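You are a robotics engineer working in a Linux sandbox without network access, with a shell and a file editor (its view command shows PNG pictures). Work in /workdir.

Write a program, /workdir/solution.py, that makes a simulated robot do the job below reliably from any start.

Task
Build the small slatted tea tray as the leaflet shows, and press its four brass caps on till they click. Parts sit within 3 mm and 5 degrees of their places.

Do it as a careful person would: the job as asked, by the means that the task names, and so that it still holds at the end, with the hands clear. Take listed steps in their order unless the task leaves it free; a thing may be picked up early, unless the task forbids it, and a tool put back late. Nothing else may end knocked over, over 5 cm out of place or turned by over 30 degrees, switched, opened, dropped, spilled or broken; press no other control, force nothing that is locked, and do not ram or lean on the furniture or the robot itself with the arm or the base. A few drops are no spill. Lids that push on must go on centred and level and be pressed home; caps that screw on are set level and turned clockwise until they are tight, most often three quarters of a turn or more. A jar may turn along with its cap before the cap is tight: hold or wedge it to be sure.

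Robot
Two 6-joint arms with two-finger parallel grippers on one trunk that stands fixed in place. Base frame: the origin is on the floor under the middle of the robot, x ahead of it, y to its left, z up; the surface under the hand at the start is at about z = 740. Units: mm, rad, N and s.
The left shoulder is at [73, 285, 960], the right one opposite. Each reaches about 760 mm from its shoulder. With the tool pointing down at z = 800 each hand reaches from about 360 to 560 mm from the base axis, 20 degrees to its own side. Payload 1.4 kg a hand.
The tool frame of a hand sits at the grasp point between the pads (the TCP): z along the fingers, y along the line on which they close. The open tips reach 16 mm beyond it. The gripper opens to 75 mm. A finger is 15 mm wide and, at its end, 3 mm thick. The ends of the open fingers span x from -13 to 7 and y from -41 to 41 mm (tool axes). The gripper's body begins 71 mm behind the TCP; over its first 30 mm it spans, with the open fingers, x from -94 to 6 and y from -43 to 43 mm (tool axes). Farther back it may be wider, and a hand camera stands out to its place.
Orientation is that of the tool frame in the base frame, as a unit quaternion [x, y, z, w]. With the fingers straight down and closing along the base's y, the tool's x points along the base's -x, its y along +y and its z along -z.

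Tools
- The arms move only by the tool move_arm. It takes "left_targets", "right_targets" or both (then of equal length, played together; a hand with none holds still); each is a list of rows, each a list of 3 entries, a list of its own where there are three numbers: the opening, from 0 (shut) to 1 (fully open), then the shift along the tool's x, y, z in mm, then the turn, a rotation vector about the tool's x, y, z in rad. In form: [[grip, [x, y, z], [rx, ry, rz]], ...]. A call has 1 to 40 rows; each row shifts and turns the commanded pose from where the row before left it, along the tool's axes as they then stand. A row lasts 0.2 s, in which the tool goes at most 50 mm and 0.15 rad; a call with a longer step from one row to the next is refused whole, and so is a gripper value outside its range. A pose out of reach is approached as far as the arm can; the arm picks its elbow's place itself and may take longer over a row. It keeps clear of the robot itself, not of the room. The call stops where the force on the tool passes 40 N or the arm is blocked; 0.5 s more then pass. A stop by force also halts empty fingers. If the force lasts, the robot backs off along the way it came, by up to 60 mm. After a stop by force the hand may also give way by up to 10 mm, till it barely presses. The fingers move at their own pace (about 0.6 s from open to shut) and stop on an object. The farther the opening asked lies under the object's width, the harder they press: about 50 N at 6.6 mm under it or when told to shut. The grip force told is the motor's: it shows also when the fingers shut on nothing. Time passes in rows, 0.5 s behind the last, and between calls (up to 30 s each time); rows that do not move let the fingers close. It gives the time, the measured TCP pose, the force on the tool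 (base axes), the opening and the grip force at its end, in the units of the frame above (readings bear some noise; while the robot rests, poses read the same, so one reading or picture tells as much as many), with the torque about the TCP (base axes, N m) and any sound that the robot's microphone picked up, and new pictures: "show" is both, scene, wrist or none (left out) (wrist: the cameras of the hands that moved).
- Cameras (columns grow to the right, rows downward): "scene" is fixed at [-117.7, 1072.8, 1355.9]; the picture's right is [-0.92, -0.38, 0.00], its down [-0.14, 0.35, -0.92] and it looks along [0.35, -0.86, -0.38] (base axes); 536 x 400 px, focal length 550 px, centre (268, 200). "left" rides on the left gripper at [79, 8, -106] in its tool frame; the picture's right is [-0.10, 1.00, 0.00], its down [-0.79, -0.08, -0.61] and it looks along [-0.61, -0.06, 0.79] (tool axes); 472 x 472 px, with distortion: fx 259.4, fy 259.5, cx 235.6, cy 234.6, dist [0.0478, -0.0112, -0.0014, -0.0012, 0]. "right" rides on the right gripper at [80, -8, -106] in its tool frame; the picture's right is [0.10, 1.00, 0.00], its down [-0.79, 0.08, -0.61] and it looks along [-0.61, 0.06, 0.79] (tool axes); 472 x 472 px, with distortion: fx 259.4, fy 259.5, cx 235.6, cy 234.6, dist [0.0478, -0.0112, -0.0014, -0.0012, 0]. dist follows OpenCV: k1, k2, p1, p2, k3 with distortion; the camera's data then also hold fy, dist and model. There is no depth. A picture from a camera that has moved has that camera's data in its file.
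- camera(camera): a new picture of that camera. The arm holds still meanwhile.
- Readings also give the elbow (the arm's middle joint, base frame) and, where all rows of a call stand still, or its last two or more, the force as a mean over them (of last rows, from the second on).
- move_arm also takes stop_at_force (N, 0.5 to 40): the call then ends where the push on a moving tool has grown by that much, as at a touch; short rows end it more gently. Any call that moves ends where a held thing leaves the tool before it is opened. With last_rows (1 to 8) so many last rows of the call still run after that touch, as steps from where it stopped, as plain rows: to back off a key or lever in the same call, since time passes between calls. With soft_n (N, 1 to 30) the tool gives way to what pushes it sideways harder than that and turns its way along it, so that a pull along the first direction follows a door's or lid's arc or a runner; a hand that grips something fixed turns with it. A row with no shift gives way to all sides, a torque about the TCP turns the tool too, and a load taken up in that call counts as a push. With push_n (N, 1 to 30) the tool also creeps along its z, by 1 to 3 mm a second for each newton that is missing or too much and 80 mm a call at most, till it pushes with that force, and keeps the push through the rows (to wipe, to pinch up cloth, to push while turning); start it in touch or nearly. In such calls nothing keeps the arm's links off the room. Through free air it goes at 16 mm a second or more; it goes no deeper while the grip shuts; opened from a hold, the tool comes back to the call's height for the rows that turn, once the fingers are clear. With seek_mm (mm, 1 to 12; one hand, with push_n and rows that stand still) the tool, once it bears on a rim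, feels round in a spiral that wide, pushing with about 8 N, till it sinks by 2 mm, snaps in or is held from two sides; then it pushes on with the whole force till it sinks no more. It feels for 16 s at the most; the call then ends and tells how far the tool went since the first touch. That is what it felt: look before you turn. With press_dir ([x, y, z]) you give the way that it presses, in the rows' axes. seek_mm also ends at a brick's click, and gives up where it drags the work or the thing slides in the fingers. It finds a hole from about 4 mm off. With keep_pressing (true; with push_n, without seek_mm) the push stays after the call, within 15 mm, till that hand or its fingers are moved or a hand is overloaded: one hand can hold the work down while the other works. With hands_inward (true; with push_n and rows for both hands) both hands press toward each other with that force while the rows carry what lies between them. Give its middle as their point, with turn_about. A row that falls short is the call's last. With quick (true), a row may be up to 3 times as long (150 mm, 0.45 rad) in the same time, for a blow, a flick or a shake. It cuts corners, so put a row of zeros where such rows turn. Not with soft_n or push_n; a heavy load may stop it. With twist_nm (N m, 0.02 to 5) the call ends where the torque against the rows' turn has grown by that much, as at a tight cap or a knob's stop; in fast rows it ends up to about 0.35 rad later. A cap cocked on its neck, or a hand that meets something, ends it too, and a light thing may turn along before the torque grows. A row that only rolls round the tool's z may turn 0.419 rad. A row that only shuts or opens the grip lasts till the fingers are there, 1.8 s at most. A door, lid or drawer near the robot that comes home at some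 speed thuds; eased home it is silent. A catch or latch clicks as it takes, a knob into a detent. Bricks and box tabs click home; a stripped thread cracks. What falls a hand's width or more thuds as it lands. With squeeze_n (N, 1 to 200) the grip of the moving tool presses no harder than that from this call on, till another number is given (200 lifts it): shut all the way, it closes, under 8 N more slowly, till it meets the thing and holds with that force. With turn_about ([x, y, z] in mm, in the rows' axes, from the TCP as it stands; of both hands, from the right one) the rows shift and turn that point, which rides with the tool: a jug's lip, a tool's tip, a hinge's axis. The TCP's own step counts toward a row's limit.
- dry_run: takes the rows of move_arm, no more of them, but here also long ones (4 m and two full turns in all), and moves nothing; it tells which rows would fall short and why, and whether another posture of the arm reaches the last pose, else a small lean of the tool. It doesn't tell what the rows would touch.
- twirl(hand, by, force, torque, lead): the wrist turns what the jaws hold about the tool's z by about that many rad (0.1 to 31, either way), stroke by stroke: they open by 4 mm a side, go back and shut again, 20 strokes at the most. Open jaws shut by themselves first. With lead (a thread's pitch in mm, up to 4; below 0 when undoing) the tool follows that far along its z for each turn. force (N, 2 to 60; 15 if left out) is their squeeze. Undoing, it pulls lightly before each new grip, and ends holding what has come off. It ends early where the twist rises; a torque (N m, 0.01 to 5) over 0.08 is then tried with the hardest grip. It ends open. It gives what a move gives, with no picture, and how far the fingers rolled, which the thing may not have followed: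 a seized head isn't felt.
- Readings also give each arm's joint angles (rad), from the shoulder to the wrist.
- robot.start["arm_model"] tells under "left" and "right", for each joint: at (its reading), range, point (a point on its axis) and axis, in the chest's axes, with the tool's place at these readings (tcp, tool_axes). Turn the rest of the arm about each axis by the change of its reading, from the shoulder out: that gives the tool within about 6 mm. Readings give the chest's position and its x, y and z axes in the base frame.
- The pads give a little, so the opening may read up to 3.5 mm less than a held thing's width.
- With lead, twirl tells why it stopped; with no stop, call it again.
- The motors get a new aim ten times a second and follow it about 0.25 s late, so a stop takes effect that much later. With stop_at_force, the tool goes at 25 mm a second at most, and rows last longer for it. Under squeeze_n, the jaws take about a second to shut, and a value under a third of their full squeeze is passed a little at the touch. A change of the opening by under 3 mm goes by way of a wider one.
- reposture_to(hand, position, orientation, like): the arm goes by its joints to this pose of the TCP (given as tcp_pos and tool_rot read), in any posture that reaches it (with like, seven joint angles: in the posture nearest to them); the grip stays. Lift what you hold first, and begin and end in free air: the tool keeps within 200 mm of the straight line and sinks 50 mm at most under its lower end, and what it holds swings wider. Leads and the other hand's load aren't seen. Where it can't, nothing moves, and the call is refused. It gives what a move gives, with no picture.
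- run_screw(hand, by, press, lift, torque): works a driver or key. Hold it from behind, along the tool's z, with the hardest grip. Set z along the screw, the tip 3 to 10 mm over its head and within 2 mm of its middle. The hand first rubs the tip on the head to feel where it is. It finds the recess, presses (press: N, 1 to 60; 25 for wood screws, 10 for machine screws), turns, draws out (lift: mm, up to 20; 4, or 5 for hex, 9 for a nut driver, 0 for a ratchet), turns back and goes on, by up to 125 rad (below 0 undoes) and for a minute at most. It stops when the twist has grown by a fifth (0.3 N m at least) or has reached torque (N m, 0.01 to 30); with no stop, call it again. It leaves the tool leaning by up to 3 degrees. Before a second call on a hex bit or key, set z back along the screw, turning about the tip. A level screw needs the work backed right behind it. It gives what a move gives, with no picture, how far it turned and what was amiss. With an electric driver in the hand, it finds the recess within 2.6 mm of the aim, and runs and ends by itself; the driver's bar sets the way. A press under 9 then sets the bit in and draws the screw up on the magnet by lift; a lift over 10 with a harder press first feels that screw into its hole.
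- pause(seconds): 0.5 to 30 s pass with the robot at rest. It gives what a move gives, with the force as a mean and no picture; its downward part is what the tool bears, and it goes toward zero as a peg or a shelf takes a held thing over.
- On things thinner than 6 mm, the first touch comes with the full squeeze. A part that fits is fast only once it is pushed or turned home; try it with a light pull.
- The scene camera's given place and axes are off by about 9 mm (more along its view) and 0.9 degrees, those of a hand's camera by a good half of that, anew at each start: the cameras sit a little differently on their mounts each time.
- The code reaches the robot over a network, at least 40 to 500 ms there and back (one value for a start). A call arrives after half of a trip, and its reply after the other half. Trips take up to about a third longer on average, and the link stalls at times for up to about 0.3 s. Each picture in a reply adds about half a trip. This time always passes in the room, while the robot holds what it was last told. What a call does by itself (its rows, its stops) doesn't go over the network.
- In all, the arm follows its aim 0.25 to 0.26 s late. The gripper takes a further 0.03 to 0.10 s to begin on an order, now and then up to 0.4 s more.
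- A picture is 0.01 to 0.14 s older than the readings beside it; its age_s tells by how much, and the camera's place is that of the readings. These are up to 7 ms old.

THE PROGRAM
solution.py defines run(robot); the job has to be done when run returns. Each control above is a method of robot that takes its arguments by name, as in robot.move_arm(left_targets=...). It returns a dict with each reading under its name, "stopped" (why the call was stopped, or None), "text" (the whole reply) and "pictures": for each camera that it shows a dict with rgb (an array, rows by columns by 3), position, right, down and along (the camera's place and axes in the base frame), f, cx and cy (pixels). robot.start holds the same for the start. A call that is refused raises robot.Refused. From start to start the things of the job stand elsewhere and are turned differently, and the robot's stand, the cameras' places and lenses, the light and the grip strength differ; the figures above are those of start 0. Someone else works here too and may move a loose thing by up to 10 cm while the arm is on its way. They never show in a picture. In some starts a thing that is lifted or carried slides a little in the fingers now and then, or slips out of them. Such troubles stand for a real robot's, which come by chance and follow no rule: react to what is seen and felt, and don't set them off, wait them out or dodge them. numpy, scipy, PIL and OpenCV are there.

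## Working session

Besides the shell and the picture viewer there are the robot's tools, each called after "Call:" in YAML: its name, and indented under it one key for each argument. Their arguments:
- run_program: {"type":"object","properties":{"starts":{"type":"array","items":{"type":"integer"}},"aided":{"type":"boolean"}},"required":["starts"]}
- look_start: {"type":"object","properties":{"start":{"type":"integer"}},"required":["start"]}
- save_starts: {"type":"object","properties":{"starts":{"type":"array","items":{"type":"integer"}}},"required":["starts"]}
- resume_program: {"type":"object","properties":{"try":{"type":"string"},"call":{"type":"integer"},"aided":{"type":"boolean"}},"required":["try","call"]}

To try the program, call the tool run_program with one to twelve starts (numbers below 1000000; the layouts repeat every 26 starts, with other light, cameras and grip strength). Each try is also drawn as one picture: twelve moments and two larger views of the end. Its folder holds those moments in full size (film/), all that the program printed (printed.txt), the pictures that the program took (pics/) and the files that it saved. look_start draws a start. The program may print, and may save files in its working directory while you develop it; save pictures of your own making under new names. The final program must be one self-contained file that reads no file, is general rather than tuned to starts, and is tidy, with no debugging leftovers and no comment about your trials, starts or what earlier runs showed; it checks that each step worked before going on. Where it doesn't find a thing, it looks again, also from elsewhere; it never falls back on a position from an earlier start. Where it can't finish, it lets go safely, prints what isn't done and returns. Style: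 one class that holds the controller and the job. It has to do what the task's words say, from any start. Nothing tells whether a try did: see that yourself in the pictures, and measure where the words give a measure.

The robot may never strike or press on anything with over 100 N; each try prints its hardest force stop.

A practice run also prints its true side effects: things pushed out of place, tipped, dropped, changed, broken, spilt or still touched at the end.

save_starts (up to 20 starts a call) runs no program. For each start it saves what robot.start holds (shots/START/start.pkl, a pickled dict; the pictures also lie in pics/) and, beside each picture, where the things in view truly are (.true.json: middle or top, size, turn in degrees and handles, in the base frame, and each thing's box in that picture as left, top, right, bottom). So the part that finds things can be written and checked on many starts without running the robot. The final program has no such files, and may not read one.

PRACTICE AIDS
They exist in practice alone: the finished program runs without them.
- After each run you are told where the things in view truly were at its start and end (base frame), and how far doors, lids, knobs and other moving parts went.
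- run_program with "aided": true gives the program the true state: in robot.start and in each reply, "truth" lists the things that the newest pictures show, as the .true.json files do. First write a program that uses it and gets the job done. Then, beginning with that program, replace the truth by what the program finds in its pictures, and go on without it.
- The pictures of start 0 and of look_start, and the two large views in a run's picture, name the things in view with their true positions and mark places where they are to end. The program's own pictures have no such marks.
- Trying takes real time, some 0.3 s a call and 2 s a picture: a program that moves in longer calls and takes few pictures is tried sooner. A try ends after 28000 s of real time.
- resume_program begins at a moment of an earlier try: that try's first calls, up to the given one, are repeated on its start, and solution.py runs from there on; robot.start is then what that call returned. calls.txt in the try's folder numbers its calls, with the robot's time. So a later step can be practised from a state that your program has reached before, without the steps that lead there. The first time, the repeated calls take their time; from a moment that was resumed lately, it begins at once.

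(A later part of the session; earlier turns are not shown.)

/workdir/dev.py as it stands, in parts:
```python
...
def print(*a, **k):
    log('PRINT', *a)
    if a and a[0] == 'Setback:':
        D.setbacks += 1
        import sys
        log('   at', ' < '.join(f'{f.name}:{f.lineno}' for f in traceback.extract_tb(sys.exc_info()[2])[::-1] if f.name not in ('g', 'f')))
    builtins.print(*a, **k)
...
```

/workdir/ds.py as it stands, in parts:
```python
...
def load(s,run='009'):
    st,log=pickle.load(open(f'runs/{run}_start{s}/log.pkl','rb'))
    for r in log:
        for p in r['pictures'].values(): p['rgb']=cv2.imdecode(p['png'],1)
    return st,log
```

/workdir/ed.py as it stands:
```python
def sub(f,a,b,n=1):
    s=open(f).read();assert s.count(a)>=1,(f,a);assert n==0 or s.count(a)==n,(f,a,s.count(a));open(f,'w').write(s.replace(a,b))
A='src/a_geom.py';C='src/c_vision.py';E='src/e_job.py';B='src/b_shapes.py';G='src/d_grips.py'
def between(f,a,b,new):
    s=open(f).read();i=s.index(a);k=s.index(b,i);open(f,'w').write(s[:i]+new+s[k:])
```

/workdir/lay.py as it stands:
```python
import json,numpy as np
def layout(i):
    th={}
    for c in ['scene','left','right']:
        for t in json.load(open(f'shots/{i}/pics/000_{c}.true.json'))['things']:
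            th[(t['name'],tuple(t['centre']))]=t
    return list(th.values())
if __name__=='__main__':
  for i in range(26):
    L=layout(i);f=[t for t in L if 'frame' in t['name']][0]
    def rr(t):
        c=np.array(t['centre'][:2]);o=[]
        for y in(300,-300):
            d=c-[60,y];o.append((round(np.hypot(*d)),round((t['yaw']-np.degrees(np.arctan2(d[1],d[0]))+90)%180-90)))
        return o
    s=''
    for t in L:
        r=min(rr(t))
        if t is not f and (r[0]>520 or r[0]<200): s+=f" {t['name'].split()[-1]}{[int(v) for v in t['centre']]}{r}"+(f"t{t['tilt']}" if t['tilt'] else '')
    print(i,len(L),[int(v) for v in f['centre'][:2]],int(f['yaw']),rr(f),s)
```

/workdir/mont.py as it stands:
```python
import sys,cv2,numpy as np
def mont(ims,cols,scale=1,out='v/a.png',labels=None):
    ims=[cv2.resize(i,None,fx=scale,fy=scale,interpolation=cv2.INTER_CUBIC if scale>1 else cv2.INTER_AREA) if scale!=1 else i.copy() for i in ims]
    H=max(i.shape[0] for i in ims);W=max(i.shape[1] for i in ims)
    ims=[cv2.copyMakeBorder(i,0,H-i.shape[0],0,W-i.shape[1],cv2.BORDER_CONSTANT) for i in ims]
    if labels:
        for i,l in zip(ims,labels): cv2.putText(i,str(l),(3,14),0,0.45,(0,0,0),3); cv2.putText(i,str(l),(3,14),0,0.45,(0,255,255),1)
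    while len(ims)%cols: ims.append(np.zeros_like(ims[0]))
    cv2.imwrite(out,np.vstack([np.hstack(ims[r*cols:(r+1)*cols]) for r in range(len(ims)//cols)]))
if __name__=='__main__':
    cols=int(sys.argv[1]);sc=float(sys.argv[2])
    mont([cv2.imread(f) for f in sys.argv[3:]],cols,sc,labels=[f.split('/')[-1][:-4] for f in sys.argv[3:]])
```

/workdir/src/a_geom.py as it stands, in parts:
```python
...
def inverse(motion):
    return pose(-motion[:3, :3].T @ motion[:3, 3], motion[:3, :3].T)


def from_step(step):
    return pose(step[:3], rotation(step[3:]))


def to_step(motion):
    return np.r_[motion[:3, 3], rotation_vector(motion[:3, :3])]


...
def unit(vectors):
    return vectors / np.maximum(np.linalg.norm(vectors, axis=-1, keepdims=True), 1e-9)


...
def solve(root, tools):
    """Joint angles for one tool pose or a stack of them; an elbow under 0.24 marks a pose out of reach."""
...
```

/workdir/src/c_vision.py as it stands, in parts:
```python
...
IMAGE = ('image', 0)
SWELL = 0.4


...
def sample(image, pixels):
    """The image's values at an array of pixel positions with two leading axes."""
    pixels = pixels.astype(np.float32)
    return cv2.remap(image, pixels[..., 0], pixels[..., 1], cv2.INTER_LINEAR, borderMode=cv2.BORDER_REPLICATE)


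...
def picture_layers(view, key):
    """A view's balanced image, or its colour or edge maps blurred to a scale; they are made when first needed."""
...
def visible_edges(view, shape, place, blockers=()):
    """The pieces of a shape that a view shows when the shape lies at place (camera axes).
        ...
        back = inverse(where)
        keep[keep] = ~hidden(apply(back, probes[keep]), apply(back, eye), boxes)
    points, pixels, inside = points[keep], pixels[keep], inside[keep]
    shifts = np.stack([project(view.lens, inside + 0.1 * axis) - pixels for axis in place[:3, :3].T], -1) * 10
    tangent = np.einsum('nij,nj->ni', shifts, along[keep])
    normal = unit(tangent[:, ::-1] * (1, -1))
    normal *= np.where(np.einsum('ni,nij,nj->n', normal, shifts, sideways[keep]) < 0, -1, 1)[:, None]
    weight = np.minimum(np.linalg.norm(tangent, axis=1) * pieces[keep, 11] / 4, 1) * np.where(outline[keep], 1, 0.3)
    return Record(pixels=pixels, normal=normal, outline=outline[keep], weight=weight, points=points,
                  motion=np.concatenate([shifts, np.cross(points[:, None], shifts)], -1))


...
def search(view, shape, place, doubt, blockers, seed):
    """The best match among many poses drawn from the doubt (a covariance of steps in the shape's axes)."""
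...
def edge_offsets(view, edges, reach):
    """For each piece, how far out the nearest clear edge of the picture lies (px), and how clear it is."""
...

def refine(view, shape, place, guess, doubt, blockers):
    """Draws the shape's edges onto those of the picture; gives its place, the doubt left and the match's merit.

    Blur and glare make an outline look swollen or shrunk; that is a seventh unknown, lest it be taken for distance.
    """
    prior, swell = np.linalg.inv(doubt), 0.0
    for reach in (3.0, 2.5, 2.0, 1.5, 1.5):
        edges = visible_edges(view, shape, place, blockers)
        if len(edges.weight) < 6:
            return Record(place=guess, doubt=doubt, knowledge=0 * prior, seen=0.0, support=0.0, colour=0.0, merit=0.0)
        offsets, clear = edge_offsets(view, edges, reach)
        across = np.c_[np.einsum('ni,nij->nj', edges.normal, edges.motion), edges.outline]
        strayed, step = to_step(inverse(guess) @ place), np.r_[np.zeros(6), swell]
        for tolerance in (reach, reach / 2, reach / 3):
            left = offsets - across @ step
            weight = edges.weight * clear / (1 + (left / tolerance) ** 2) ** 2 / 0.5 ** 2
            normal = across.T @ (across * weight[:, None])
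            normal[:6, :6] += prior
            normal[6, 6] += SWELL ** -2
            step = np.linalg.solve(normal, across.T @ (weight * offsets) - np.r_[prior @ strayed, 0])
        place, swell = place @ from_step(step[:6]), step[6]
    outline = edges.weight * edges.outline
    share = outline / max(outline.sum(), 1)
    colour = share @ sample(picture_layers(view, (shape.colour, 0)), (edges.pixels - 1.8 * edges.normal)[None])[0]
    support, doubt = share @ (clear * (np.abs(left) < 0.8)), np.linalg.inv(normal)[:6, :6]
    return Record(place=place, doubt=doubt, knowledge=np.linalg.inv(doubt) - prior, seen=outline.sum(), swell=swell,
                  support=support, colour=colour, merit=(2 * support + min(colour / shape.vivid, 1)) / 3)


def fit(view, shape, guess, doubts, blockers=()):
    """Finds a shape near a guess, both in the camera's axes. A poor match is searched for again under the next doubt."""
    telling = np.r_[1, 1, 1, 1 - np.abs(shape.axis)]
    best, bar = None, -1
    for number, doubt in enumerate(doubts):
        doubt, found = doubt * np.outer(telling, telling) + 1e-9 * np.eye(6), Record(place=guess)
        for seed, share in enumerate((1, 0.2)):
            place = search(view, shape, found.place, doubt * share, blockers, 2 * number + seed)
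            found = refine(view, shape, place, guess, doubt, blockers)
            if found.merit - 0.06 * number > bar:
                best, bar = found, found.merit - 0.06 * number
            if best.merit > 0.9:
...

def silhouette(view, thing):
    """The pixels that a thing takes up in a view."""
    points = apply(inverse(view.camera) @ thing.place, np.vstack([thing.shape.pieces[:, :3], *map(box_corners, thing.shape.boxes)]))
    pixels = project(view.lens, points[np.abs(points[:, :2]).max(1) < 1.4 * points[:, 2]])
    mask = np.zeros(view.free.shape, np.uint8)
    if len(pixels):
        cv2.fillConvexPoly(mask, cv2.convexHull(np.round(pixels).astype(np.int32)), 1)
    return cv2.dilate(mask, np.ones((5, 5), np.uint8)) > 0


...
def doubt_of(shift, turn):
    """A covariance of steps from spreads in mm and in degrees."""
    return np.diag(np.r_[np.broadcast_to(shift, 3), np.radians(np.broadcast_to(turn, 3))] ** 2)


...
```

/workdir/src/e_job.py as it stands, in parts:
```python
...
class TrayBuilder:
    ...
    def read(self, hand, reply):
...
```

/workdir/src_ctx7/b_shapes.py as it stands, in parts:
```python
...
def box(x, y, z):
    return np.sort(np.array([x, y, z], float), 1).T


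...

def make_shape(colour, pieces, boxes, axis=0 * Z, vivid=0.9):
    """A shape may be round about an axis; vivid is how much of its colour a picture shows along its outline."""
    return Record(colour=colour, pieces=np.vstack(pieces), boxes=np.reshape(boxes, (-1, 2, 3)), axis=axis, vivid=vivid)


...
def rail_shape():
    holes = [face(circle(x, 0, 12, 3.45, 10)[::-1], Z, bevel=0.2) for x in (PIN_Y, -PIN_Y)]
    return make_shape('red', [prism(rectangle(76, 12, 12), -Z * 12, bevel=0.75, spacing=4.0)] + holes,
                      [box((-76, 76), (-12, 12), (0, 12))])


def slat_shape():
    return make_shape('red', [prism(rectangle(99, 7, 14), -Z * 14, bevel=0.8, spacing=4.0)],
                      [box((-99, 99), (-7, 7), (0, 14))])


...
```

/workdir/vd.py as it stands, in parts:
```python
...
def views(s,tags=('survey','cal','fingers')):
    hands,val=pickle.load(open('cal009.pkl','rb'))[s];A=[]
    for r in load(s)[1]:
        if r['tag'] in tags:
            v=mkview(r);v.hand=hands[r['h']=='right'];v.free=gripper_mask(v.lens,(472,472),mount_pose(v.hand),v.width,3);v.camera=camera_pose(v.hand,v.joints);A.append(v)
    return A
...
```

View /workdir/v/a.png

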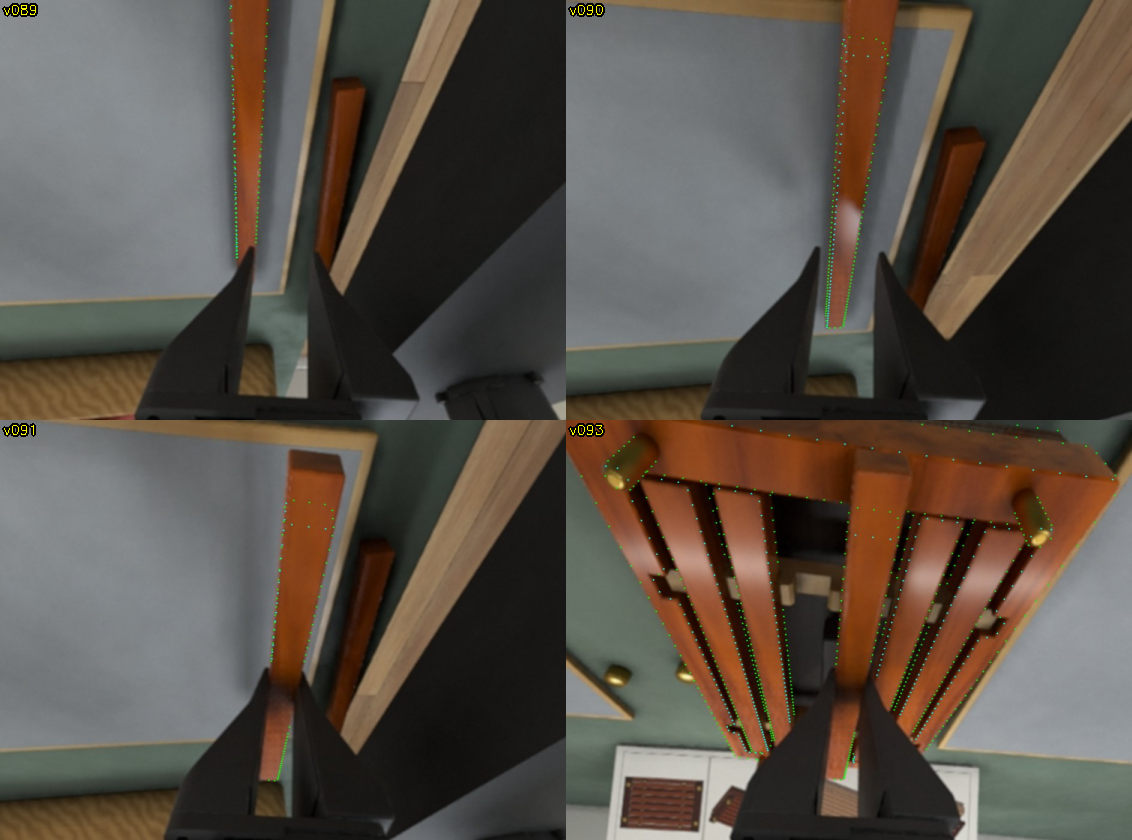

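```bash
cd /workdir; grep -B9 -A3 "held thing left" runs/023_start5/log.txt runs/026_start12/log.txt -h | cut -c1-200; grep -B6 -A6 "thud" runs/024_start8/log.txt | cut -c1-180; for k in pan bearer slat rail cap; do echo $k $(grep -h "enter $k" runs/02[5-8]*/log.txt | sed 's/.*#\([0-9]\).*/\1/' | sort | uniq -c | tr '\n' ' '); done; grep -h "picked False\|inserted False" runs/02[5-8]*/log.txt | wc -l
```

```text
[102 252s]   v49 pan sup 0.33 col 0.60 n 54 moved [-0.4  0.7  1.2] [ 0.4 -0.3 -0.3] sd [0.2 0.1 0.2] BAD
[102 252s]   v49 frame sup 1.00 col 0.50 n 51 moved [ 0.2 -1.1  1.9] [0.1 0.9 0.4] sd [0.2 0.  0.1] 
[106 260s] NOTE pan 6 (1, 1) [ 1.  -0.1  2.4] [ 0.1  0.2 -0.1] -2.7
[109 264s]   v50 pan sup 0.35 col 0.55 n 53 moved [-0.5  0.6  1.6] [ 0.3  0.1 -0.5] sd [0.2 0.1 0.2] BAD
[109 264s]   v50 frame sup 0.92 col 0.49 n 52 moved [-0.2 -0.4  0.2] [-0.4  0.4  0.3] sd [0.2 0.  0.1] 
[113 272s] NOTE pan 7 (1, 1) [-1.6  0.2  2.4] [ 0.  -0.4 -0.2] -3.2
[116 276s]   v51 pan sup 0.51 col 0.58 n 58 moved [ 0.  -1.   6.2] [-0.3 -0.5  0.1] sd [0.2 0.1 0.2] 
[116 276s]   v51 frame sup 0.85 col 0.48 n 47 moved [-0.  -1.3  2.4] [-0.1  2.6  1.4] sd [2.5 0.1 0.2] 
[120 284s] NOTE pan 8 (1, 1) [1.4 2.1 7.8] [ 0.4 -0.2 -0.1] -8.7
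[121 284s] STOP move_arm stopped in row 2 (right hand): the held thing left the tool; the commanded pose is now the measured one
[123 286s] call reposture_to time_s: 286.9 | left_tcp_pos: [233.3, 445.8, 946.9] | left_tool_rot: [-0.346, 0.938, -0.004, -0.008] | left_contact_force: [0.0, 0.4, -0.4] | left_moment: [-0
[123 286s] Traceback (most recent call last):
  File "solution.py", line 1486, in run
--
  File "solution.py", line 1444, in g
    r = f(self, *a, **k)
  File "solution.py", line 1315, in insert
    self.play(hand, self.column(hand, over(0), 0, 12))
    ~~~~~~~~~^^^^^^^^^^^^^^^^^^^^^^^^^^^^^^^^^^^^^^^^^
  File "solution.py", line 1444, in g
    r = f(self, *a, **k)
  File "solution.py", line 957, in play
    raise RuntimeError(f'the {hand.name} arm stopped: {reason}')
RuntimeError: the right arm stopped: stopped in row 2 (right hand): the held thing left the tool; the commanded pose is now the measured one

[123 286s] MEM 286 cpu 19
--
[110 357s] MARK bearer [-60.   0.  23.] True
[110 357s]   inserted True
[110 357s] GRASP slat left cost 0.0 direct True at [298.8 171.8 746.5] tool [25.9 -0.  21.7] lean -6.0 side 0.0
[111 362s]   v57 loose slat mer 1.00 sup 1.00 col 1.00 n 97 moved [-1.7  0.1 -0. ] [2.2 0.6 0.2] sd [0.2 0.1 1. ] | err [-2.1  0.1 -1.6] 
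[113 365s]   v58 loose slat mer 0.99 sup 0.99 col 0.99 n 95 moved [0.8 0.3 0.4] [ 0.5 -0.7 -0. ] sd [0.2 0.1 0.8] | err [-2.3  0.9 -1.2] 
[117 372s]   closed 12.7 hold [ 0.3  0.1 -0.6] [ 0.2 -0.5  0. ]
[118 374s]   v59 held slat mer 1.00 sup 1.00 col 0.97 n 48 moved [-0.3  0.3 -0.8] [ 0.3 -0.3 -0.1] sd [0.2 0.1 1.1] | err [-1.4  0.4 -1.6] 
[118 374s]   picked True tips 8.2
[118 374s] INSERT slat [  0.  -52.5  32. ] q [-0.77, 0.89, 1.21, 0.97, 0.05, 0.41]
[119 374s] STOP move_arm stopped in row 9 (left hand): the held thing left the tool; the commanded pose is now the measured one
[119 376s] REGAIN
[121 378s] call reposture_to time_s: 378.6 | left_tcp_pos: [353.2, 94.3, 893.2] | left_tool_rot: [0.459, 0.888, 0.0, 0.017] | left_cont
[121 378s] PRINT Setback: the left arm stopped: stopped in row 9 (left hand): the held thing left the tool; the commanded pose is now the measured one
[121 378s]    at play:1139 < travel:1203 < insert:1694 < fetch:1820 < fill_seats:1841 < build:1855
[122 381s] LOOK ROUND
[141 454s] STOCK slat[256, 172, 747]:1.07 slat[431, 171, 743]:1.06 rail[209, -504, 745]:1.04 slat[386, 172, 745]:1.01 slat[209, 249, 745]:1.00 slat[348, 138, 739]:0.97 rail[393, -323, 743]:0.93 cap[37
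[100 298s] NOTE press 10 [105.8  52.7  59.4] [-2.7, -5.1, 9.7]
[101 299s] NOTE press 16 [107.7  53.5  59. ] [1.0, 1.1, 17.8]
[102 301s] NOTE press 22 [106.9  53.8  57.6] [0.1, 0.2, 23.1]
[103 303s] NOTE press 27 [106.8  55.8  55.6] [-0.4, 1.4, 26.8]
[104 304s] NOTE press 32 [106.4  58.1  51. ] [-1.7, -2.1, 30.8]
[105 306s] NOTE press 36 [106.7  58.3  50.3] [-1.7, -0.3, 33.2]
[107 309s] TEXT heard: thud
[108 312s]   v57 frame sup 0.98 col 0.82 n 33 moved [-2.5 -0.4  0. ] [ 0.6 -1.  -0.2] sd [0.6 0.3 0.8] 
[108 312s]   v57 cap sup 0.32 col 0.00 n 12 moved [ 0.3 -0.2  1.7] [ 0.1  0.3 -0. ] sd [0.5 0.4 2.1] BAD
[110 314s] call reposture_to time_s: 315.1 | left_tcp_pos: [234.0, 447.0, 947.4] | left_tool_rot: [-0.344, 0.939, -0.004, -0.007] | left_contact_force: [-0.2, -0.2, 0.0] | left_mom
[110 314s] PICK cap right cost 0.0 at [ 331.8 -412.   742.2] tool [ 0.   0.  18.3] z [0. 0.] spot None
[111 321s]   v58 cap sup 0.73 col 0.62 n 19 moved [-0.1 -0.2 -1. ] [-0.3 -0.4  0. ] sd [0.8 0.2 2.1] 
[113 324s]   v59 cap sup 0.85 col 0.66 n 20 moved [ 1.1  0.5 -2.5] [ 0.  -0.1 -0. ] sd [0.6 0.2 1.3] 
pan 16 0 4 1 3 2 2 3 1 4 1 5
bearer 27 0 6 1 3 2 3 3 2 4 2 5 1 6 1 7
slat 72 0 16 1 8 2 6 3 5 4 5 5 5 6 5 7
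rail 14 0 1 1 1 2 1 3 1 4
cap 30 0 8 1 8 2 7 3 7 4 6 5 6 6 3 7
5
```

```bash
cd /workdir; for f in runs/02[6-8]*/log.txt; do grep -h "enter cap\|GRASP cap\|press \|enter rail\|GRASP rail\|enter pan\|GRASP pan" $f | awk -v f=$f '/GRASP/{if(n>2)print f"\n"b; b=$0; n=0; next} /enter/{n++} /press/{b=b" "$NF; next} {b=b"\n"$0} END{if(n>2)print f"\n"b}'; done | cut -c1-150 | sed 's/\[[0-9]* [0-9]*s\]//'
```

```text
runs/026_start2/log.txt
 GRASP pan right cost 0.1 direct True at [ 543.3 -333.7  737.1] tool [-0.9  0.  22.7] lean -6.0 side 0.0
   enter pan #0 shift [ 0.  -3.2] depth 0.5 F [5. 5. 8.]
   enter pan #1 shift [ 0.8 -3.2] depth 0.1 F [-7. -4.  3.]
   enter pan #2 shift [-1.1 -1. ] depth 12.6 F [-1. -1. -0.]
runs/026_start2/log.txt
 GRASP rail right cost 0.2 direct True at [ 304.8 -304.7  744.5] tool [ 0.   0.  17.3] lean 0.0 side 0.0
   enter rail #0 shift [ 0.8 -0.4] depth 7.4 F [8. 3. 8.]
   enter rail #1 shift [ 0.  -0.6] depth 8.4 F [5. 2. 8.]
   enter rail #2 shift [5.9 1.2] depth 0.5 F [6. 2. 8.]
   enter rail #3 shift [-1.3  0.2] depth 7.7 F [2. 0. 5.]
   enter rail #4 shift [-0.8  0.1] depth 7.0 F [6. 2. 3.]
runs/026_start2/log.txt
 GRASP cap right cost 0.1 direct True at [276.6 -72.3 739.7] tool [ 0.   0.  19.1] lean 0.0 side 0.0
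   enter cap #0 shift [ 0.4 -0.9] depth 6.6 F [-2. -2.  2.] False
   enter cap #1 shift [ 0.8 -0.4] depth 7.0 F [-2. -0.  4.] False
   enter cap #2 shift [ 1.2 -0.5] depth 6.8 F [ 0. -0.  2.] False
   enter cap #3 shift [ 0.1 -0.2] depth 6.8 F [-3. -1.  3.] False
   enter cap #4 shift [-0.1  3.5] depth 0.2 F [-0.  1.  5.] False
   enter cap #5 shift [ 0.5 -0.8] depth 6.4 F [ 1. -0.  3.] False
   enter cap #6 shift [3.3 0.6] depth 0.6 F [4. 0. 7.] False
   enter cap #7 shift [-3.7  1.6] depth 0.4 F [5. 1. 8.] False
runs/028_start1/log.txt
 GRASP cap right cost 0.3 direct True at [330.2 -86.7 739.8] tool [ 0.2  0.9 18.5] lean 6.0 side 0.0
   enter cap #0 shift [-0.2  0. ] depth -0.1 F [2. 0. 7.] False
   enter cap #1 shift [-0.   1.4] depth -1.2 F [ 0. -0.  6.] False
   enter cap #2 shift [2.  1.9] depth -0.8 F [-1. -2.  4.] False
   enter cap #3 shift [-1.4  0.2] depth -0.2 F [-1. -1.  7.] False
   enter cap #4 shift [-0.5  3.3] depth -0.7 F [ 1. -0.  6.] False
   enter cap #5 shift [0.2 0.5] depth 0.0 F [4. 1. 6.] False
   enter cap #6 shift [ 5.  -0.4] depth 6.0 F [3. 0. 5.] True
runs/028_start17/log.txt
 GRASP pan right cost 2.9 direct True at [ 638.  -266.5  742.8] tool [ 0.   3.7 23.1] lean -24.0 side 0.0
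   enter pan #0 shift [ 2.8 -4.7] depth 0.8 F [1. 1. 5.]
   enter pan #1 shift [ 0.6 -3.7] depth 2.8 F [-2. -1.  4.]
   enter pan #2 shift [ 0.2 -1.6] depth 1.6 F [-0. -0.  6.]
   enter pan #3 shift [-3.3 -1.9] depth 4.2 F [ 0. -0.  6.]
   enter pan #4 shift [-1.5 -1.4] depth 3.8 F [-1. -0.  6.]
   enter pan #5 shift [-2.3 -3. ] depth 12.1 F [0. 1. 1.]
runs/028_start17/log.txt
 GRASP cap right cost 1.4 direct True at [360.2 210.  740. ] tool [-2.2 -3.9 19.7] lean -30.0 side 0.0
   enter cap #0 shift [-0.9  0.8] depth 2.6 F [6. 4. 6.] False
   enter cap #1 shift [-0.9 -0.1] depth 2.7 F [-0.  0.  4.] False
   enter cap #2 shift [1.2 0. ] depth 2.5 F [1. 0. 5.] False
   enter cap #3 shift [-2.7  1.4] depth 2.7 F [3. 2. 7.] False
   enter cap #4 shift [-0.2  1.4] depth 2.7 F [1. 1. 5.] False
   enter cap #5 shift [ 0.1 -1.6] depth 3.0 F [4. 2. 6.] False
   enter cap #6 shift [4.9 0.2] depth 6.8 F [3. 1. 1.] True
```

```bash
cd /workdir; grep -A44 "GRASP cap right cost 0.3" runs/028_start1/log.txt | cut -c1-170; python3 mont.py 2 0.7 runs/028_start1/v165.jpg runs/028_start1/v171.jpg
```

```text
[397 986s] GRASP cap right cost 0.3 direct True at [330.2 -86.7 739.8] tool [ 0.2  0.9 18.5] lean 6.0 side 0.0
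[398 993s]   v161 loose cap mer 0.82 sup 0.83 col 0.43 n 18 moved [-0.4  0.9 -3.6] [ 0.5 -0.8 -0. ] sd [0.2 0.7 2.1] | err [-2.4  2.2 -3.9] 
[402 1000s]   v162 loose cap mer 0.90 sup 0.84 col 0.55 n 19 moved [ 0.5  1.  -0.8] [ 0.   0.6 -0. ] sd [0.2 0.5 1.3] | err [-1.9  1.9 -1. ] 
[406 1006s]   closed 14.5 hold [ 1.  -1.4 -1.5] [-9.3 -0.1 74.4]
[407 1008s]   v163 held cap mer 0.91 sup 1.00 col 0.41 n 7 moved [0.5 0.1 0.2] [ 0.1 -0.   0. ] sd [0.5 0.3 0.8] | err [-1.9  0.8  1.1] 
[407 1008s]   picked True tips 6.1
[407 1008s] INSERT cap [-107.  -52.   58.] q [0.3, 1.02, 0.93, 1.16, 0.14, -1.56]
[408 1014s]   v164 held cap mer 0.81 sup 1.00 col 0.24 n 7 moved [ 0.1 -0.  -0. ] [-0.  -0.1  0. ] sd [0.2 0.2 0.3] | err [-1.2  0.1 -0.7] 
[408 1014s]   v164 frame frame mer 0.90 sup 0.85 col 0.93 n 346 moved [-0.5 -0.6 -1.7] [0.4 0.1 0.1] sd [0.2 0.1 0.3] | err [-0.7  0.5 -0.6] 
[411 1017s]   v165 held cap mer 0.81 sup 0.71 col 0.60 n 7 moved [ 5.4 -0.   1.8] [ 0.  -1.6 -0. ] sd [0.6 0.3 1.2] | err [ 1.  -4.3  1.7] 
[411 1017s]   v165 frame frame mer 0.86 sup 0.80 col 0.92 n 304 moved [ 0.5 -0.9  1.2] [ 0.1  0.  -0.3] sd [0.1 0.1 0.2] | err [0.3 1.  0.7] 
[413 1025s]   enter cap #0 shift [-0.2  0. ] depth -0.1 F [2. 0. 7.]
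[416 1030s]   press False
[419 1034s]   v166 held cap mer 0.89 sup 0.84 col 0.54 n 7 moved [0.1 0.1 0.2] [ 0.  0. -0.] sd [0.6 0.3 1.1] | err [ 0.3 -5.1  0.6] 
[419 1034s]   v166 frame frame mer 0.85 sup 0.78 col 0.92 n 335 moved [-0.5  1.  -1.2] [-0.  -0.   0.2] sd [0.1 0.1 0.2] | err [-0.7  0.5 -0.5] 
[421 1041s]   enter cap #1 shift [-0.   1.4] depth -1.2 F [ 0. -0.  6.]
[424 1046s]   press False
[427 1050s]   v167 held cap mer 0.81 sup 0.71 col 0.54 n 7 moved [0. 0. 0.] [ 0. -0. -0.] sd [0.2 0.2 0.3] | err [ 0.5 -4.1  0.9] 
[427 1050s]   v167 frame frame mer 0.85 sup 0.78 col 0.91 n 334 moved [ 0.3 -0.3  0.7] [-0. -0.  0.] sd [0.1 0.1 0.2] | err [-0.5  0.8  0.1] 
[431 1061s]   enter cap #2 shift [2.  1.9] depth -0.8 F [-1. -2.  4.]
[435 1068s]   press False
[438 1071s]   v168 held cap mer 0.90 sup 0.86 col 0.54 n 7 moved [-0.  0. -0.] [0. 0. 0.] sd [0.2 0.2 0.3] | err [ 1.  -4.7  1.6] 
[438 1071s]   v168 frame frame mer 0.85 sup 0.78 col 0.92 n 332 moved [ 0.1 -0.4  0.1] [ 0.   0.  -0.1] sd [0.1 0.1 0.2] | err [-0.1  0.9  0.2] 
[441 1081s]   enter cap #3 shift [-1.4  0.2] depth -0.2 F [-1. -1.  7.]
[445 1087s]   press False
[448 1091s]   v169 held cap mer 0.81 sup 0.71 col 0.58 n 7 moved [-0.1  0.1 -0. ] [ 0.   0.1 -0. ] sd [0.2 0.2 0.3] | err [ 0.9 -3.8  1.1] 
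[448 1091s]   v169 frame frame mer 0.86 sup 0.80 col 0.92 n 330 moved [ 0.1  0.4 -0.2] [-0.  -0.   0.1] sd [0.1 0.1 0.2] | err [-0.5  0.9  0.1] 
[451 1100s]   enter cap #4 shift [-0.5  3.3] depth -0.7 F [ 1. -0.  6.]
[455 1107s]   press False
[458 1110s]   v170 held cap mer 0.80 sup 0.71 col 0.53 n 7 moved [-0.1  0.  -0. ] [ 0.   0.1 -0. ] sd [0.2 0.2 0.3] | err [ 0.8 -4.5  1.2] 
[458 1110s]   v170 frame frame mer 0.85 sup 0.78 col 0.91 n 336 moved [ 0.  -0.4  0.4] [ 0.  -0.  -0.1] sd [0.1 0.1 0.1] | err [-0.1  1.   0.5] 
[461 1120s]   enter cap #5 shift [0.2 0.5] depth 0.0 F [4. 1. 6.]
[465 1126s]   press False
[468 1130s]   v171 held cap mer 0.90 sup 0.86 col 0.57 n 7 moved [-0.  0. -0.] [ 0.  0. -0.] sd [0.2 0.2 0.3] | err [ 1.4 -4.6  1.4] 
[468 1130s]   v171 frame frame mer 0.85 sup 0.77 col 0.92 n 334 moved [ 0.1 -0.1 -0.2] [-0. -0.  0.] sd [0.1 0.1 0.2] | err [0.1 1.  0.3] 
[470 1138s]   enter cap #6 shift [ 5.  -0.4] depth 6.0 F [3. 0. 5.]
[471 1138s] TEXT heard: snap
[472 1141s]   press True
[472 1141s]   release at [-7.4 -1.8  2. ] [   0.5    1.7 -165.4]
[474 1144s]   v172 frame frame mer 0.90 sup 0.85 col 0.93 n 329 moved [-2.8 -0.4  0.9] [ 0.3  0.2 -0.3] sd [0.1 0.1 0.3] | err [ 0.7 -1.7  1.2] 
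[474 1144s]   shows cap [-107.  -52.   58.] True
[474 1144s] MARK cap [-107.  -52.   58.] True
[474 1144s]   inserted True
[474 1144s] GRASP cap left cost 0.0 direct True at [455.9 191.9 748. ] tool [ 0.   0.  19.1] lean 0.0 side 0.0
[476 1152s]   v173 loose cap mer 0.91 sup 1.00 col 0.39 n 18 moved [ 0.6 -0.4 -1.1] [ 0.2 -0.2  0. ] sd [0.7 0.2 1.7] | err [-0.5  2.5 -1.1] 
```

View /workdir/v/a.png

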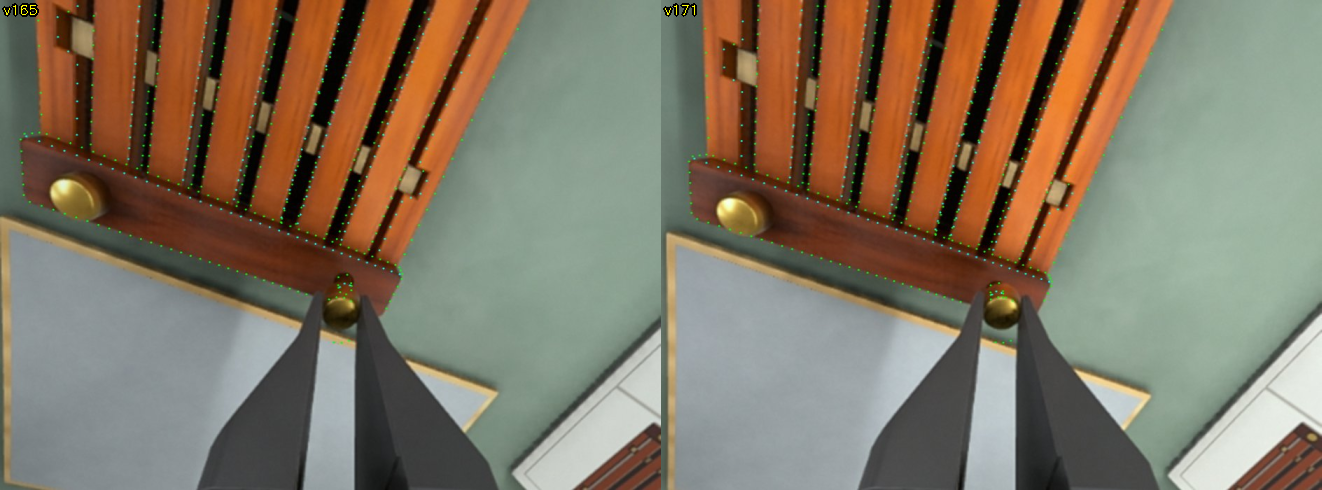

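```bash
cd /workdir; grep -A34 "GRASP rail right cost 0.2" runs/026_start2/log.txt | cut -c1-170; python3 - <<'E'
exec(open('off.py').read())
d=pickle.load(open('runs/026_start2/views.pkl','rb'))
for v in d['views']:
    r=[t for t in (v.truth or []) if 'rail' in t['name'] and 'centre' in t and t['centre'][2]>780]
    if r and v.n<125: print(v.n,[(t['centre'],t['tilt'],t['foot_top_z']) for t in r])
E
```

```text
[398 1186s] GRASP rail right cost 0.2 direct True at [ 304.8 -304.7  744.5] tool [ 0.   0.  17.3] lean 0.0 side 0.0
[400 1198s]   v163 loose rail mer 0.96 sup 0.94 col 0.99 n 90 moved [ 1.8 -2.7  4.3] [-0.1  0.8 -0.1] sd [0.1 0.2 0.4] | err [-0.1 -0.7  0.6] 
[403 1204s]   v164 loose rail mer 0.96 sup 0.94 col 0.90 n 91 moved [ 0.3 -0.3 -0.5] [-0.4 -0.5  0.1] sd [0.1 0.2 0.3] | err [ 0.2 -0.5  0.1] 
[407 1212s]   closed 23.1 hold [ 0.2 -0.   1.6] [-0.1 -1.1  0. ]
[408 1214s]   v165 held rail mer 0.93 sup 0.96 col 0.78 n 62 moved [ 0.8  0.1 -0.7] [ 0.3 -0.6 -0.3] sd [0.1 0.1 0.2] | err [0.3 0.2 0.7] 
[408 1214s]   picked True tips 2.0
[408 1214s] INSERT rail [-107.    0.   46.] q [0.42, 0.98, 1.0, 1.1, 0.06, -0.33]
[409 1219s]   v166 held rail mer 0.92 sup 0.88 col 0.99 n 62 moved [ 0.  -0.1  0. ] [-0.   0.1 -0.1] sd [0.1 0.1 0.2] | err [ 1.7  1.2 -0.4] 
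[409 1219s]   v166 frame frame mer 0.83 sup 0.74 col 0.96 n 399 moved [-2.   1.6 -0.2] [0.7 0.6 0.2] sd [0.3 0.1 0.1] | err [ 0.7  0.1 -0.1] 
[412 1225s]   v167 held rail mer 0.94 sup 0.91 col 0.98 n 61 moved [-0.1 -0.   0.2] [0.  0.2 0. ] sd [0.1 0.1 0.2] | err [ 1.7  1.5 -0.8] 
[412 1225s]   v167 frame frame mer 0.86 sup 0.80 col 0.97 n 296 moved [ 1.4 -0.6 -0.3] [-0.1 -0.1 -0.2] sd [0.3 0.1 0.1] | err [ 1.   1.5 -0.5] 
[416 1239s]   enter rail #0 shift [ 0.8 -0.4] depth 7.4 F [8. 3. 8.]
[420 1246s]   v168 held rail mer 0.95 sup 0.92 col 0.95 n 63 moved [-0.7 -0.   0.4] [ 0.  -0.1 -0. ] sd [0.1 0.1 0.2] | err [0.7 0.9 1. ] 
[420 1246s]   v168 frame frame mer 0.86 sup 0.80 col 0.99 n 286 moved [-0.4 -0.7  1.1] [-0.1 -0.1 -0.2] sd [0.3 0.1 0.1] | err [1.8 1.2 0.6] 
[422 1254s]   enter rail #1 shift [ 0.  -0.6] depth 8.4 F [5. 2. 8.]
[426 1261s]   v169 held rail mer 0.96 sup 0.94 col 0.95 n 63 moved [-0.3 -0.   0.1] [ 0.  -0.1 -0. ] sd [0.1 0.1 0.2] | err [1.  0.5 0.1] 
[426 1261s]   v169 frame frame mer 0.87 sup 0.80 col 0.97 n 290 moved [-0.4  0.3 -0.3] [ 0.1 -0.   0.1] sd [0.3 0.1 0.1] | err [1.5 0.8 0.3] 
[428 1270s]   enter rail #2 shift [5.9 1.2] depth 0.5 F [6. 2. 8.]
[431 1274s]   v170 held rail mer 0.95 sup 0.92 col 0.95 n 63 moved [-0.6 -0.   0.2] [ 0.   0.2 -0. ] sd [0.1 0.1 0.2] | err [0.  0.7 0.7] 
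[431 1274s]   v170 frame frame mer 0.86 sup 0.79 col 0.97 n 289 moved [-0.1  0.  -0. ] [-0.  0. -0.] sd [0.3 0.1 0.1] | err [1.5 0.7 0.3] 
[433 1283s]   enter rail #3 shift [-1.3  0.2] depth 7.7 F [2. 0. 5.]
[437 1290s]   v171 held rail mer 0.95 sup 0.92 col 0.95 n 63 moved [-0.1 -0.   0.1] [ 0. -0. -0.] sd [0.1 0.1 0.2] | err [0.2 0.8 0. ] 
[437 1290s]   v171 frame frame mer 0.86 sup 0.79 col 0.98 n 287 moved [ 0.1 -0.1  0.1] [ 0.  0. -0.] sd [0.3 0.1 0.1] | err [1.6 0.8 0.3] 
[439 1299s]   enter rail #4 shift [-0.8  0.1] depth 7.0 F [6. 2. 3.]
[440 1301s]   release at [1.2 0.1 0.6] [176.3  34.7   9.6]
[442 1304s]   v172 frame frame mer 0.93 sup 0.90 col 0.95 n 387 moved [ 0.7 -0.3  2.2] [ 0.1 -0.3 -0.1] sd [0.2 0.1 0.1] | err [1.9 1.4 2.5] 
[442 1304s]   v172 shows rail mer 0.95 sup 0.93 col 0.99 n 90 moved [ 0.1  1.3 -0.7] [-0.4 -0.1  0.1] sd [0.1 0.1 0.3] | err [ 1.5 -0.8  2.1] 
[442 1304s]   shows rail [-107.    0.   46.] True
[442 1304s] MARK rail [-107.    0.   46.] True
[442 1304s]   inserted True
[446 1322s] IDENTIFY cap [254.9 -20.6 741.2] 0.0 | err [-2.1  3.3  1.2]
[446 1322s] GRASP cap left cost 0.0 direct True at [254.9 -20.6 741.2] tool [ 0.   0.  19.1] lean 0.0 side 0.0
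[448 1339s]   v177 loose cap mer 0.81 sup 0.71 col 0.55 n 18 moved [ 1.7 -2.6 -3. ] [-0.5 -0.2 -0. ] sd [0.3 0.8 2.1] | err [-0.5  0.8 -1.8] 
[450 1343s]   v178 loose cap mer 0.98 sup 0.97 col 0.60 n 19 moved [-1.1 -1.4 -1.5] [0.1 0.5 0. ] sd [0.3 0.6 1.3] | err [-1.5 -0.6 -3.4] 
[456 1354s]   closed 14.8 hold [ 0.  -0.6 -0.1] [   0.6   -0.7 -105. ]
```

```bash
cd /workdir; cp -r src src_ctx8; cat > p1.py <<'EOF'
from ed import *
# --- shapes: the ends of a plain bar count more
sub(B,'''def make_shape(colour, pieces, boxes, axis=0 * Z, vivid=0.9):
    """A shape may be round about an axis; vivid is how much of its colour a picture shows along its outline."""
    return Record(colour=colour, pieces=np.vstack(pieces), boxes=np.reshape(boxes, (-1, 2, 3)), axis=axis, vivid=vivid)
''','''def make_shape(colour, pieces, boxes, axis=0 * Z, vivid=0.9, bar=False):
    """A shape may be round about an axis, or a plain bar along x; vivid is how much colour shows along its outline."""
    return Record(colour=colour, pieces=np.vstack(pieces), boxes=np.reshape(boxes, (-1, 2, 3)), axis=axis, vivid=vivid, bar=bar)
''')
sub(B,"[box((-76, 76), (-12, 12), (0, 12))])","[box((-76, 76), (-12, 12), (0, 12))], bar=True)")
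sub(B,"[box((-99, 99), (-7, 7), (0, 14))])","[box((-99, 99), (-7, 7), (0, 14))], bar=True)")
sub(C,"SWELL = 0.4\n","")
sub(C,'''    return Record(pixels=pixels, normal=normal, outline=outline[keep], weight=weight, points=points,
                  motion=np.concatenate([shifts, np.cross(points[:, None], shifts)], -1))''',
'''    ends = shape.bar & (np.abs(along[keep, 1]) > 0.99)
    return Record(pixels=pixels, normal=normal, outline=outline[keep], weight=weight * (1 + 4 * ends), ends=ends,
                  motion=np.concatenate([shifts, np.cross(points[:, None], shifts)], -1))''')
between(C,"def refine(","def silhouette(",'''def refine(view, shape, place, guess, doubt, blockers):
    """Draws the shape's edges onto those of the picture; gives its place, what the picture told, and the match's merit."""
    prior = np.linalg.inv(doubt)
    for reach in (3.0, 2.5, 2.0, 1.5, 1.5):
        edges = visible_edges(view, shape, place, blockers)
        if len(edges.weight) < 6:
            return Record(place=guess, prior=prior, knowledge=0 * prior, seen=0.0, support=0.0, merit=0.0)
        offsets, clear = edge_offsets(view, edges, reach)
        across = np.einsum('ni,nij->nj', edges.normal, edges.motion)
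        strayed, step = to_step(inverse(guess) @ place), np.zeros(6)
        for tolerance in (reach, reach / 2, reach / 3):
            left = offsets - across @ step
            weight = edges.weight * clear / (1 + (left / tolerance) ** 2) ** 2 / 0.5 ** 2
            knowledge = across.T @ (across * weight[:, None])
            step = np.linalg.solve(knowledge + prior, across.T @ (weight * offsets) - prior @ strayed)
        place = place @ from_step(step)
    outline, met = edges.weight * edges.outline, clear * (np.abs(left) < 0.8)
    share, ends = outline / max(outline.sum(), 1), outline * edges.ends
    colour = share @ sample(picture_layers(view, (shape.colour, 0)), (edges.pixels - 1.8 * edges.normal)[None])[0]
    support = min(share @ met, 0.35 + (ends @ met + 2) / (ends.sum() + 2))
    return Record(place=place, prior=prior, knowledge=knowledge, seen=outline.sum(), support=support,
                  merit=(2 * support + min(colour / shape.vivid, 1)) / 3)


def fit(view, shape, guess, doubts, blockers=()):
    """Finds a shape near a guess, both in the camera's axes. A poor match is searched for again under the next doubt."""
    telling = np.r_[1, 1, 1, 1 - np.abs(shape.axis)]
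    best, bar = None, -1
    for number, doubt in enumerate(doubts):
        doubt, found = doubt * np.outer(telling, telling) + 1e-9 * np.eye(6), Record(place=guess)
        for seed, share in enumerate((1, 0.2)):
            place = search(view, shape, found.place, doubt * share, blockers, 2 * number + seed)
            found = refine(view, shape, place, guess, doubt, blockers)
            if found.merit - 0.06 * number > bar:
                best, bar = found, found.merit - 0.06 * number
                best.expected = number == 0
            if best.merit > 0.9:
                break
        if best.merit > 0.9:
            break
    return best


def tempered(found, guess):
    """A part's place and the doubt left. Its edges err together, so a fit counts for less, most so as to range and tilt."""
    ray = np.r_[unit(inverse(found.place)[:3, 3]), 0, 0, 0]
    share = np.linalg.inv(3 * np.eye(6) + found.knowledge @ (doubt_of(0.1, (0.7, 0.7, 0.15)) + np.outer(ray, ray)))
    doubt = np.linalg.inv(found.prior + share @ found.knowledge)
    back = doubt @ (np.eye(6) - share) @ found.prior @ to_step(inverse(found.place) @ guess)
    return found.place @ from_step(back), doubt


''')
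EOF
python3 p1.py; grep -n "view.layers\|\.points\|found.doubt\|\.colour\b" src/*.py dev.py | cut -c1-160
```

```text
src/b_shapes.py:89:    return make_shape(shape.colour, [pieces], np.sort(apply(motion, shape.boxes), 1), matrix @ shape.axis, shape.vivid)
src/c_vision.py:89:    if key not in view.layers:
src/c_vision.py:93:            view.layers[key] = np.array([blurred(layer, scale) for layer in sharp]) if name == 'edges' else blurred(sharp, scale)
src/c_vision.py:95:            view.layers[key] = balanced(view.rgb)
src/c_vision.py:97:            view.layers[key] = edge_maps(picture_layers(view, IMAGE))
src/c_vision.py:99:            view.layers.update({(colour, 0): layer for colour, layer in colour_maps(picture_layers(view, IMAGE)).items()})
src/c_vision.py:100:    return view.layers[key]
src/c_vision.py:157:    colour = picture_layers(view, (shape.colour, scale))
src/c_vision.py:222:    colour = share @ sample(picture_layers(view, (shape.colour, 0)), (edges.pixels - 1.8 * edges.normal)[None])[0]
src/d_grips.py:95:    return make_shape(bare.colour, [shape.pieces for shape in shapes if shape.colour == bare.colour],
src/e_job.py:322:                 for x, y, yaw in find_patches(ground, ground.layers[SHAPES[kind].colour] * region, *SIZES[kind][:2],
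src/e_job.py:365:            thing.place, thing.doubt = view.camera @ found.place, found.doubt
dev.py:49:            log(f'  v{view.n} {who[8:] or who} {thing.kind} mer {f.merit:.2f} sup {f.support:.2f} col {f.colour:.2f} n {f.seen:.0f} moved', fmt(to_ste
```

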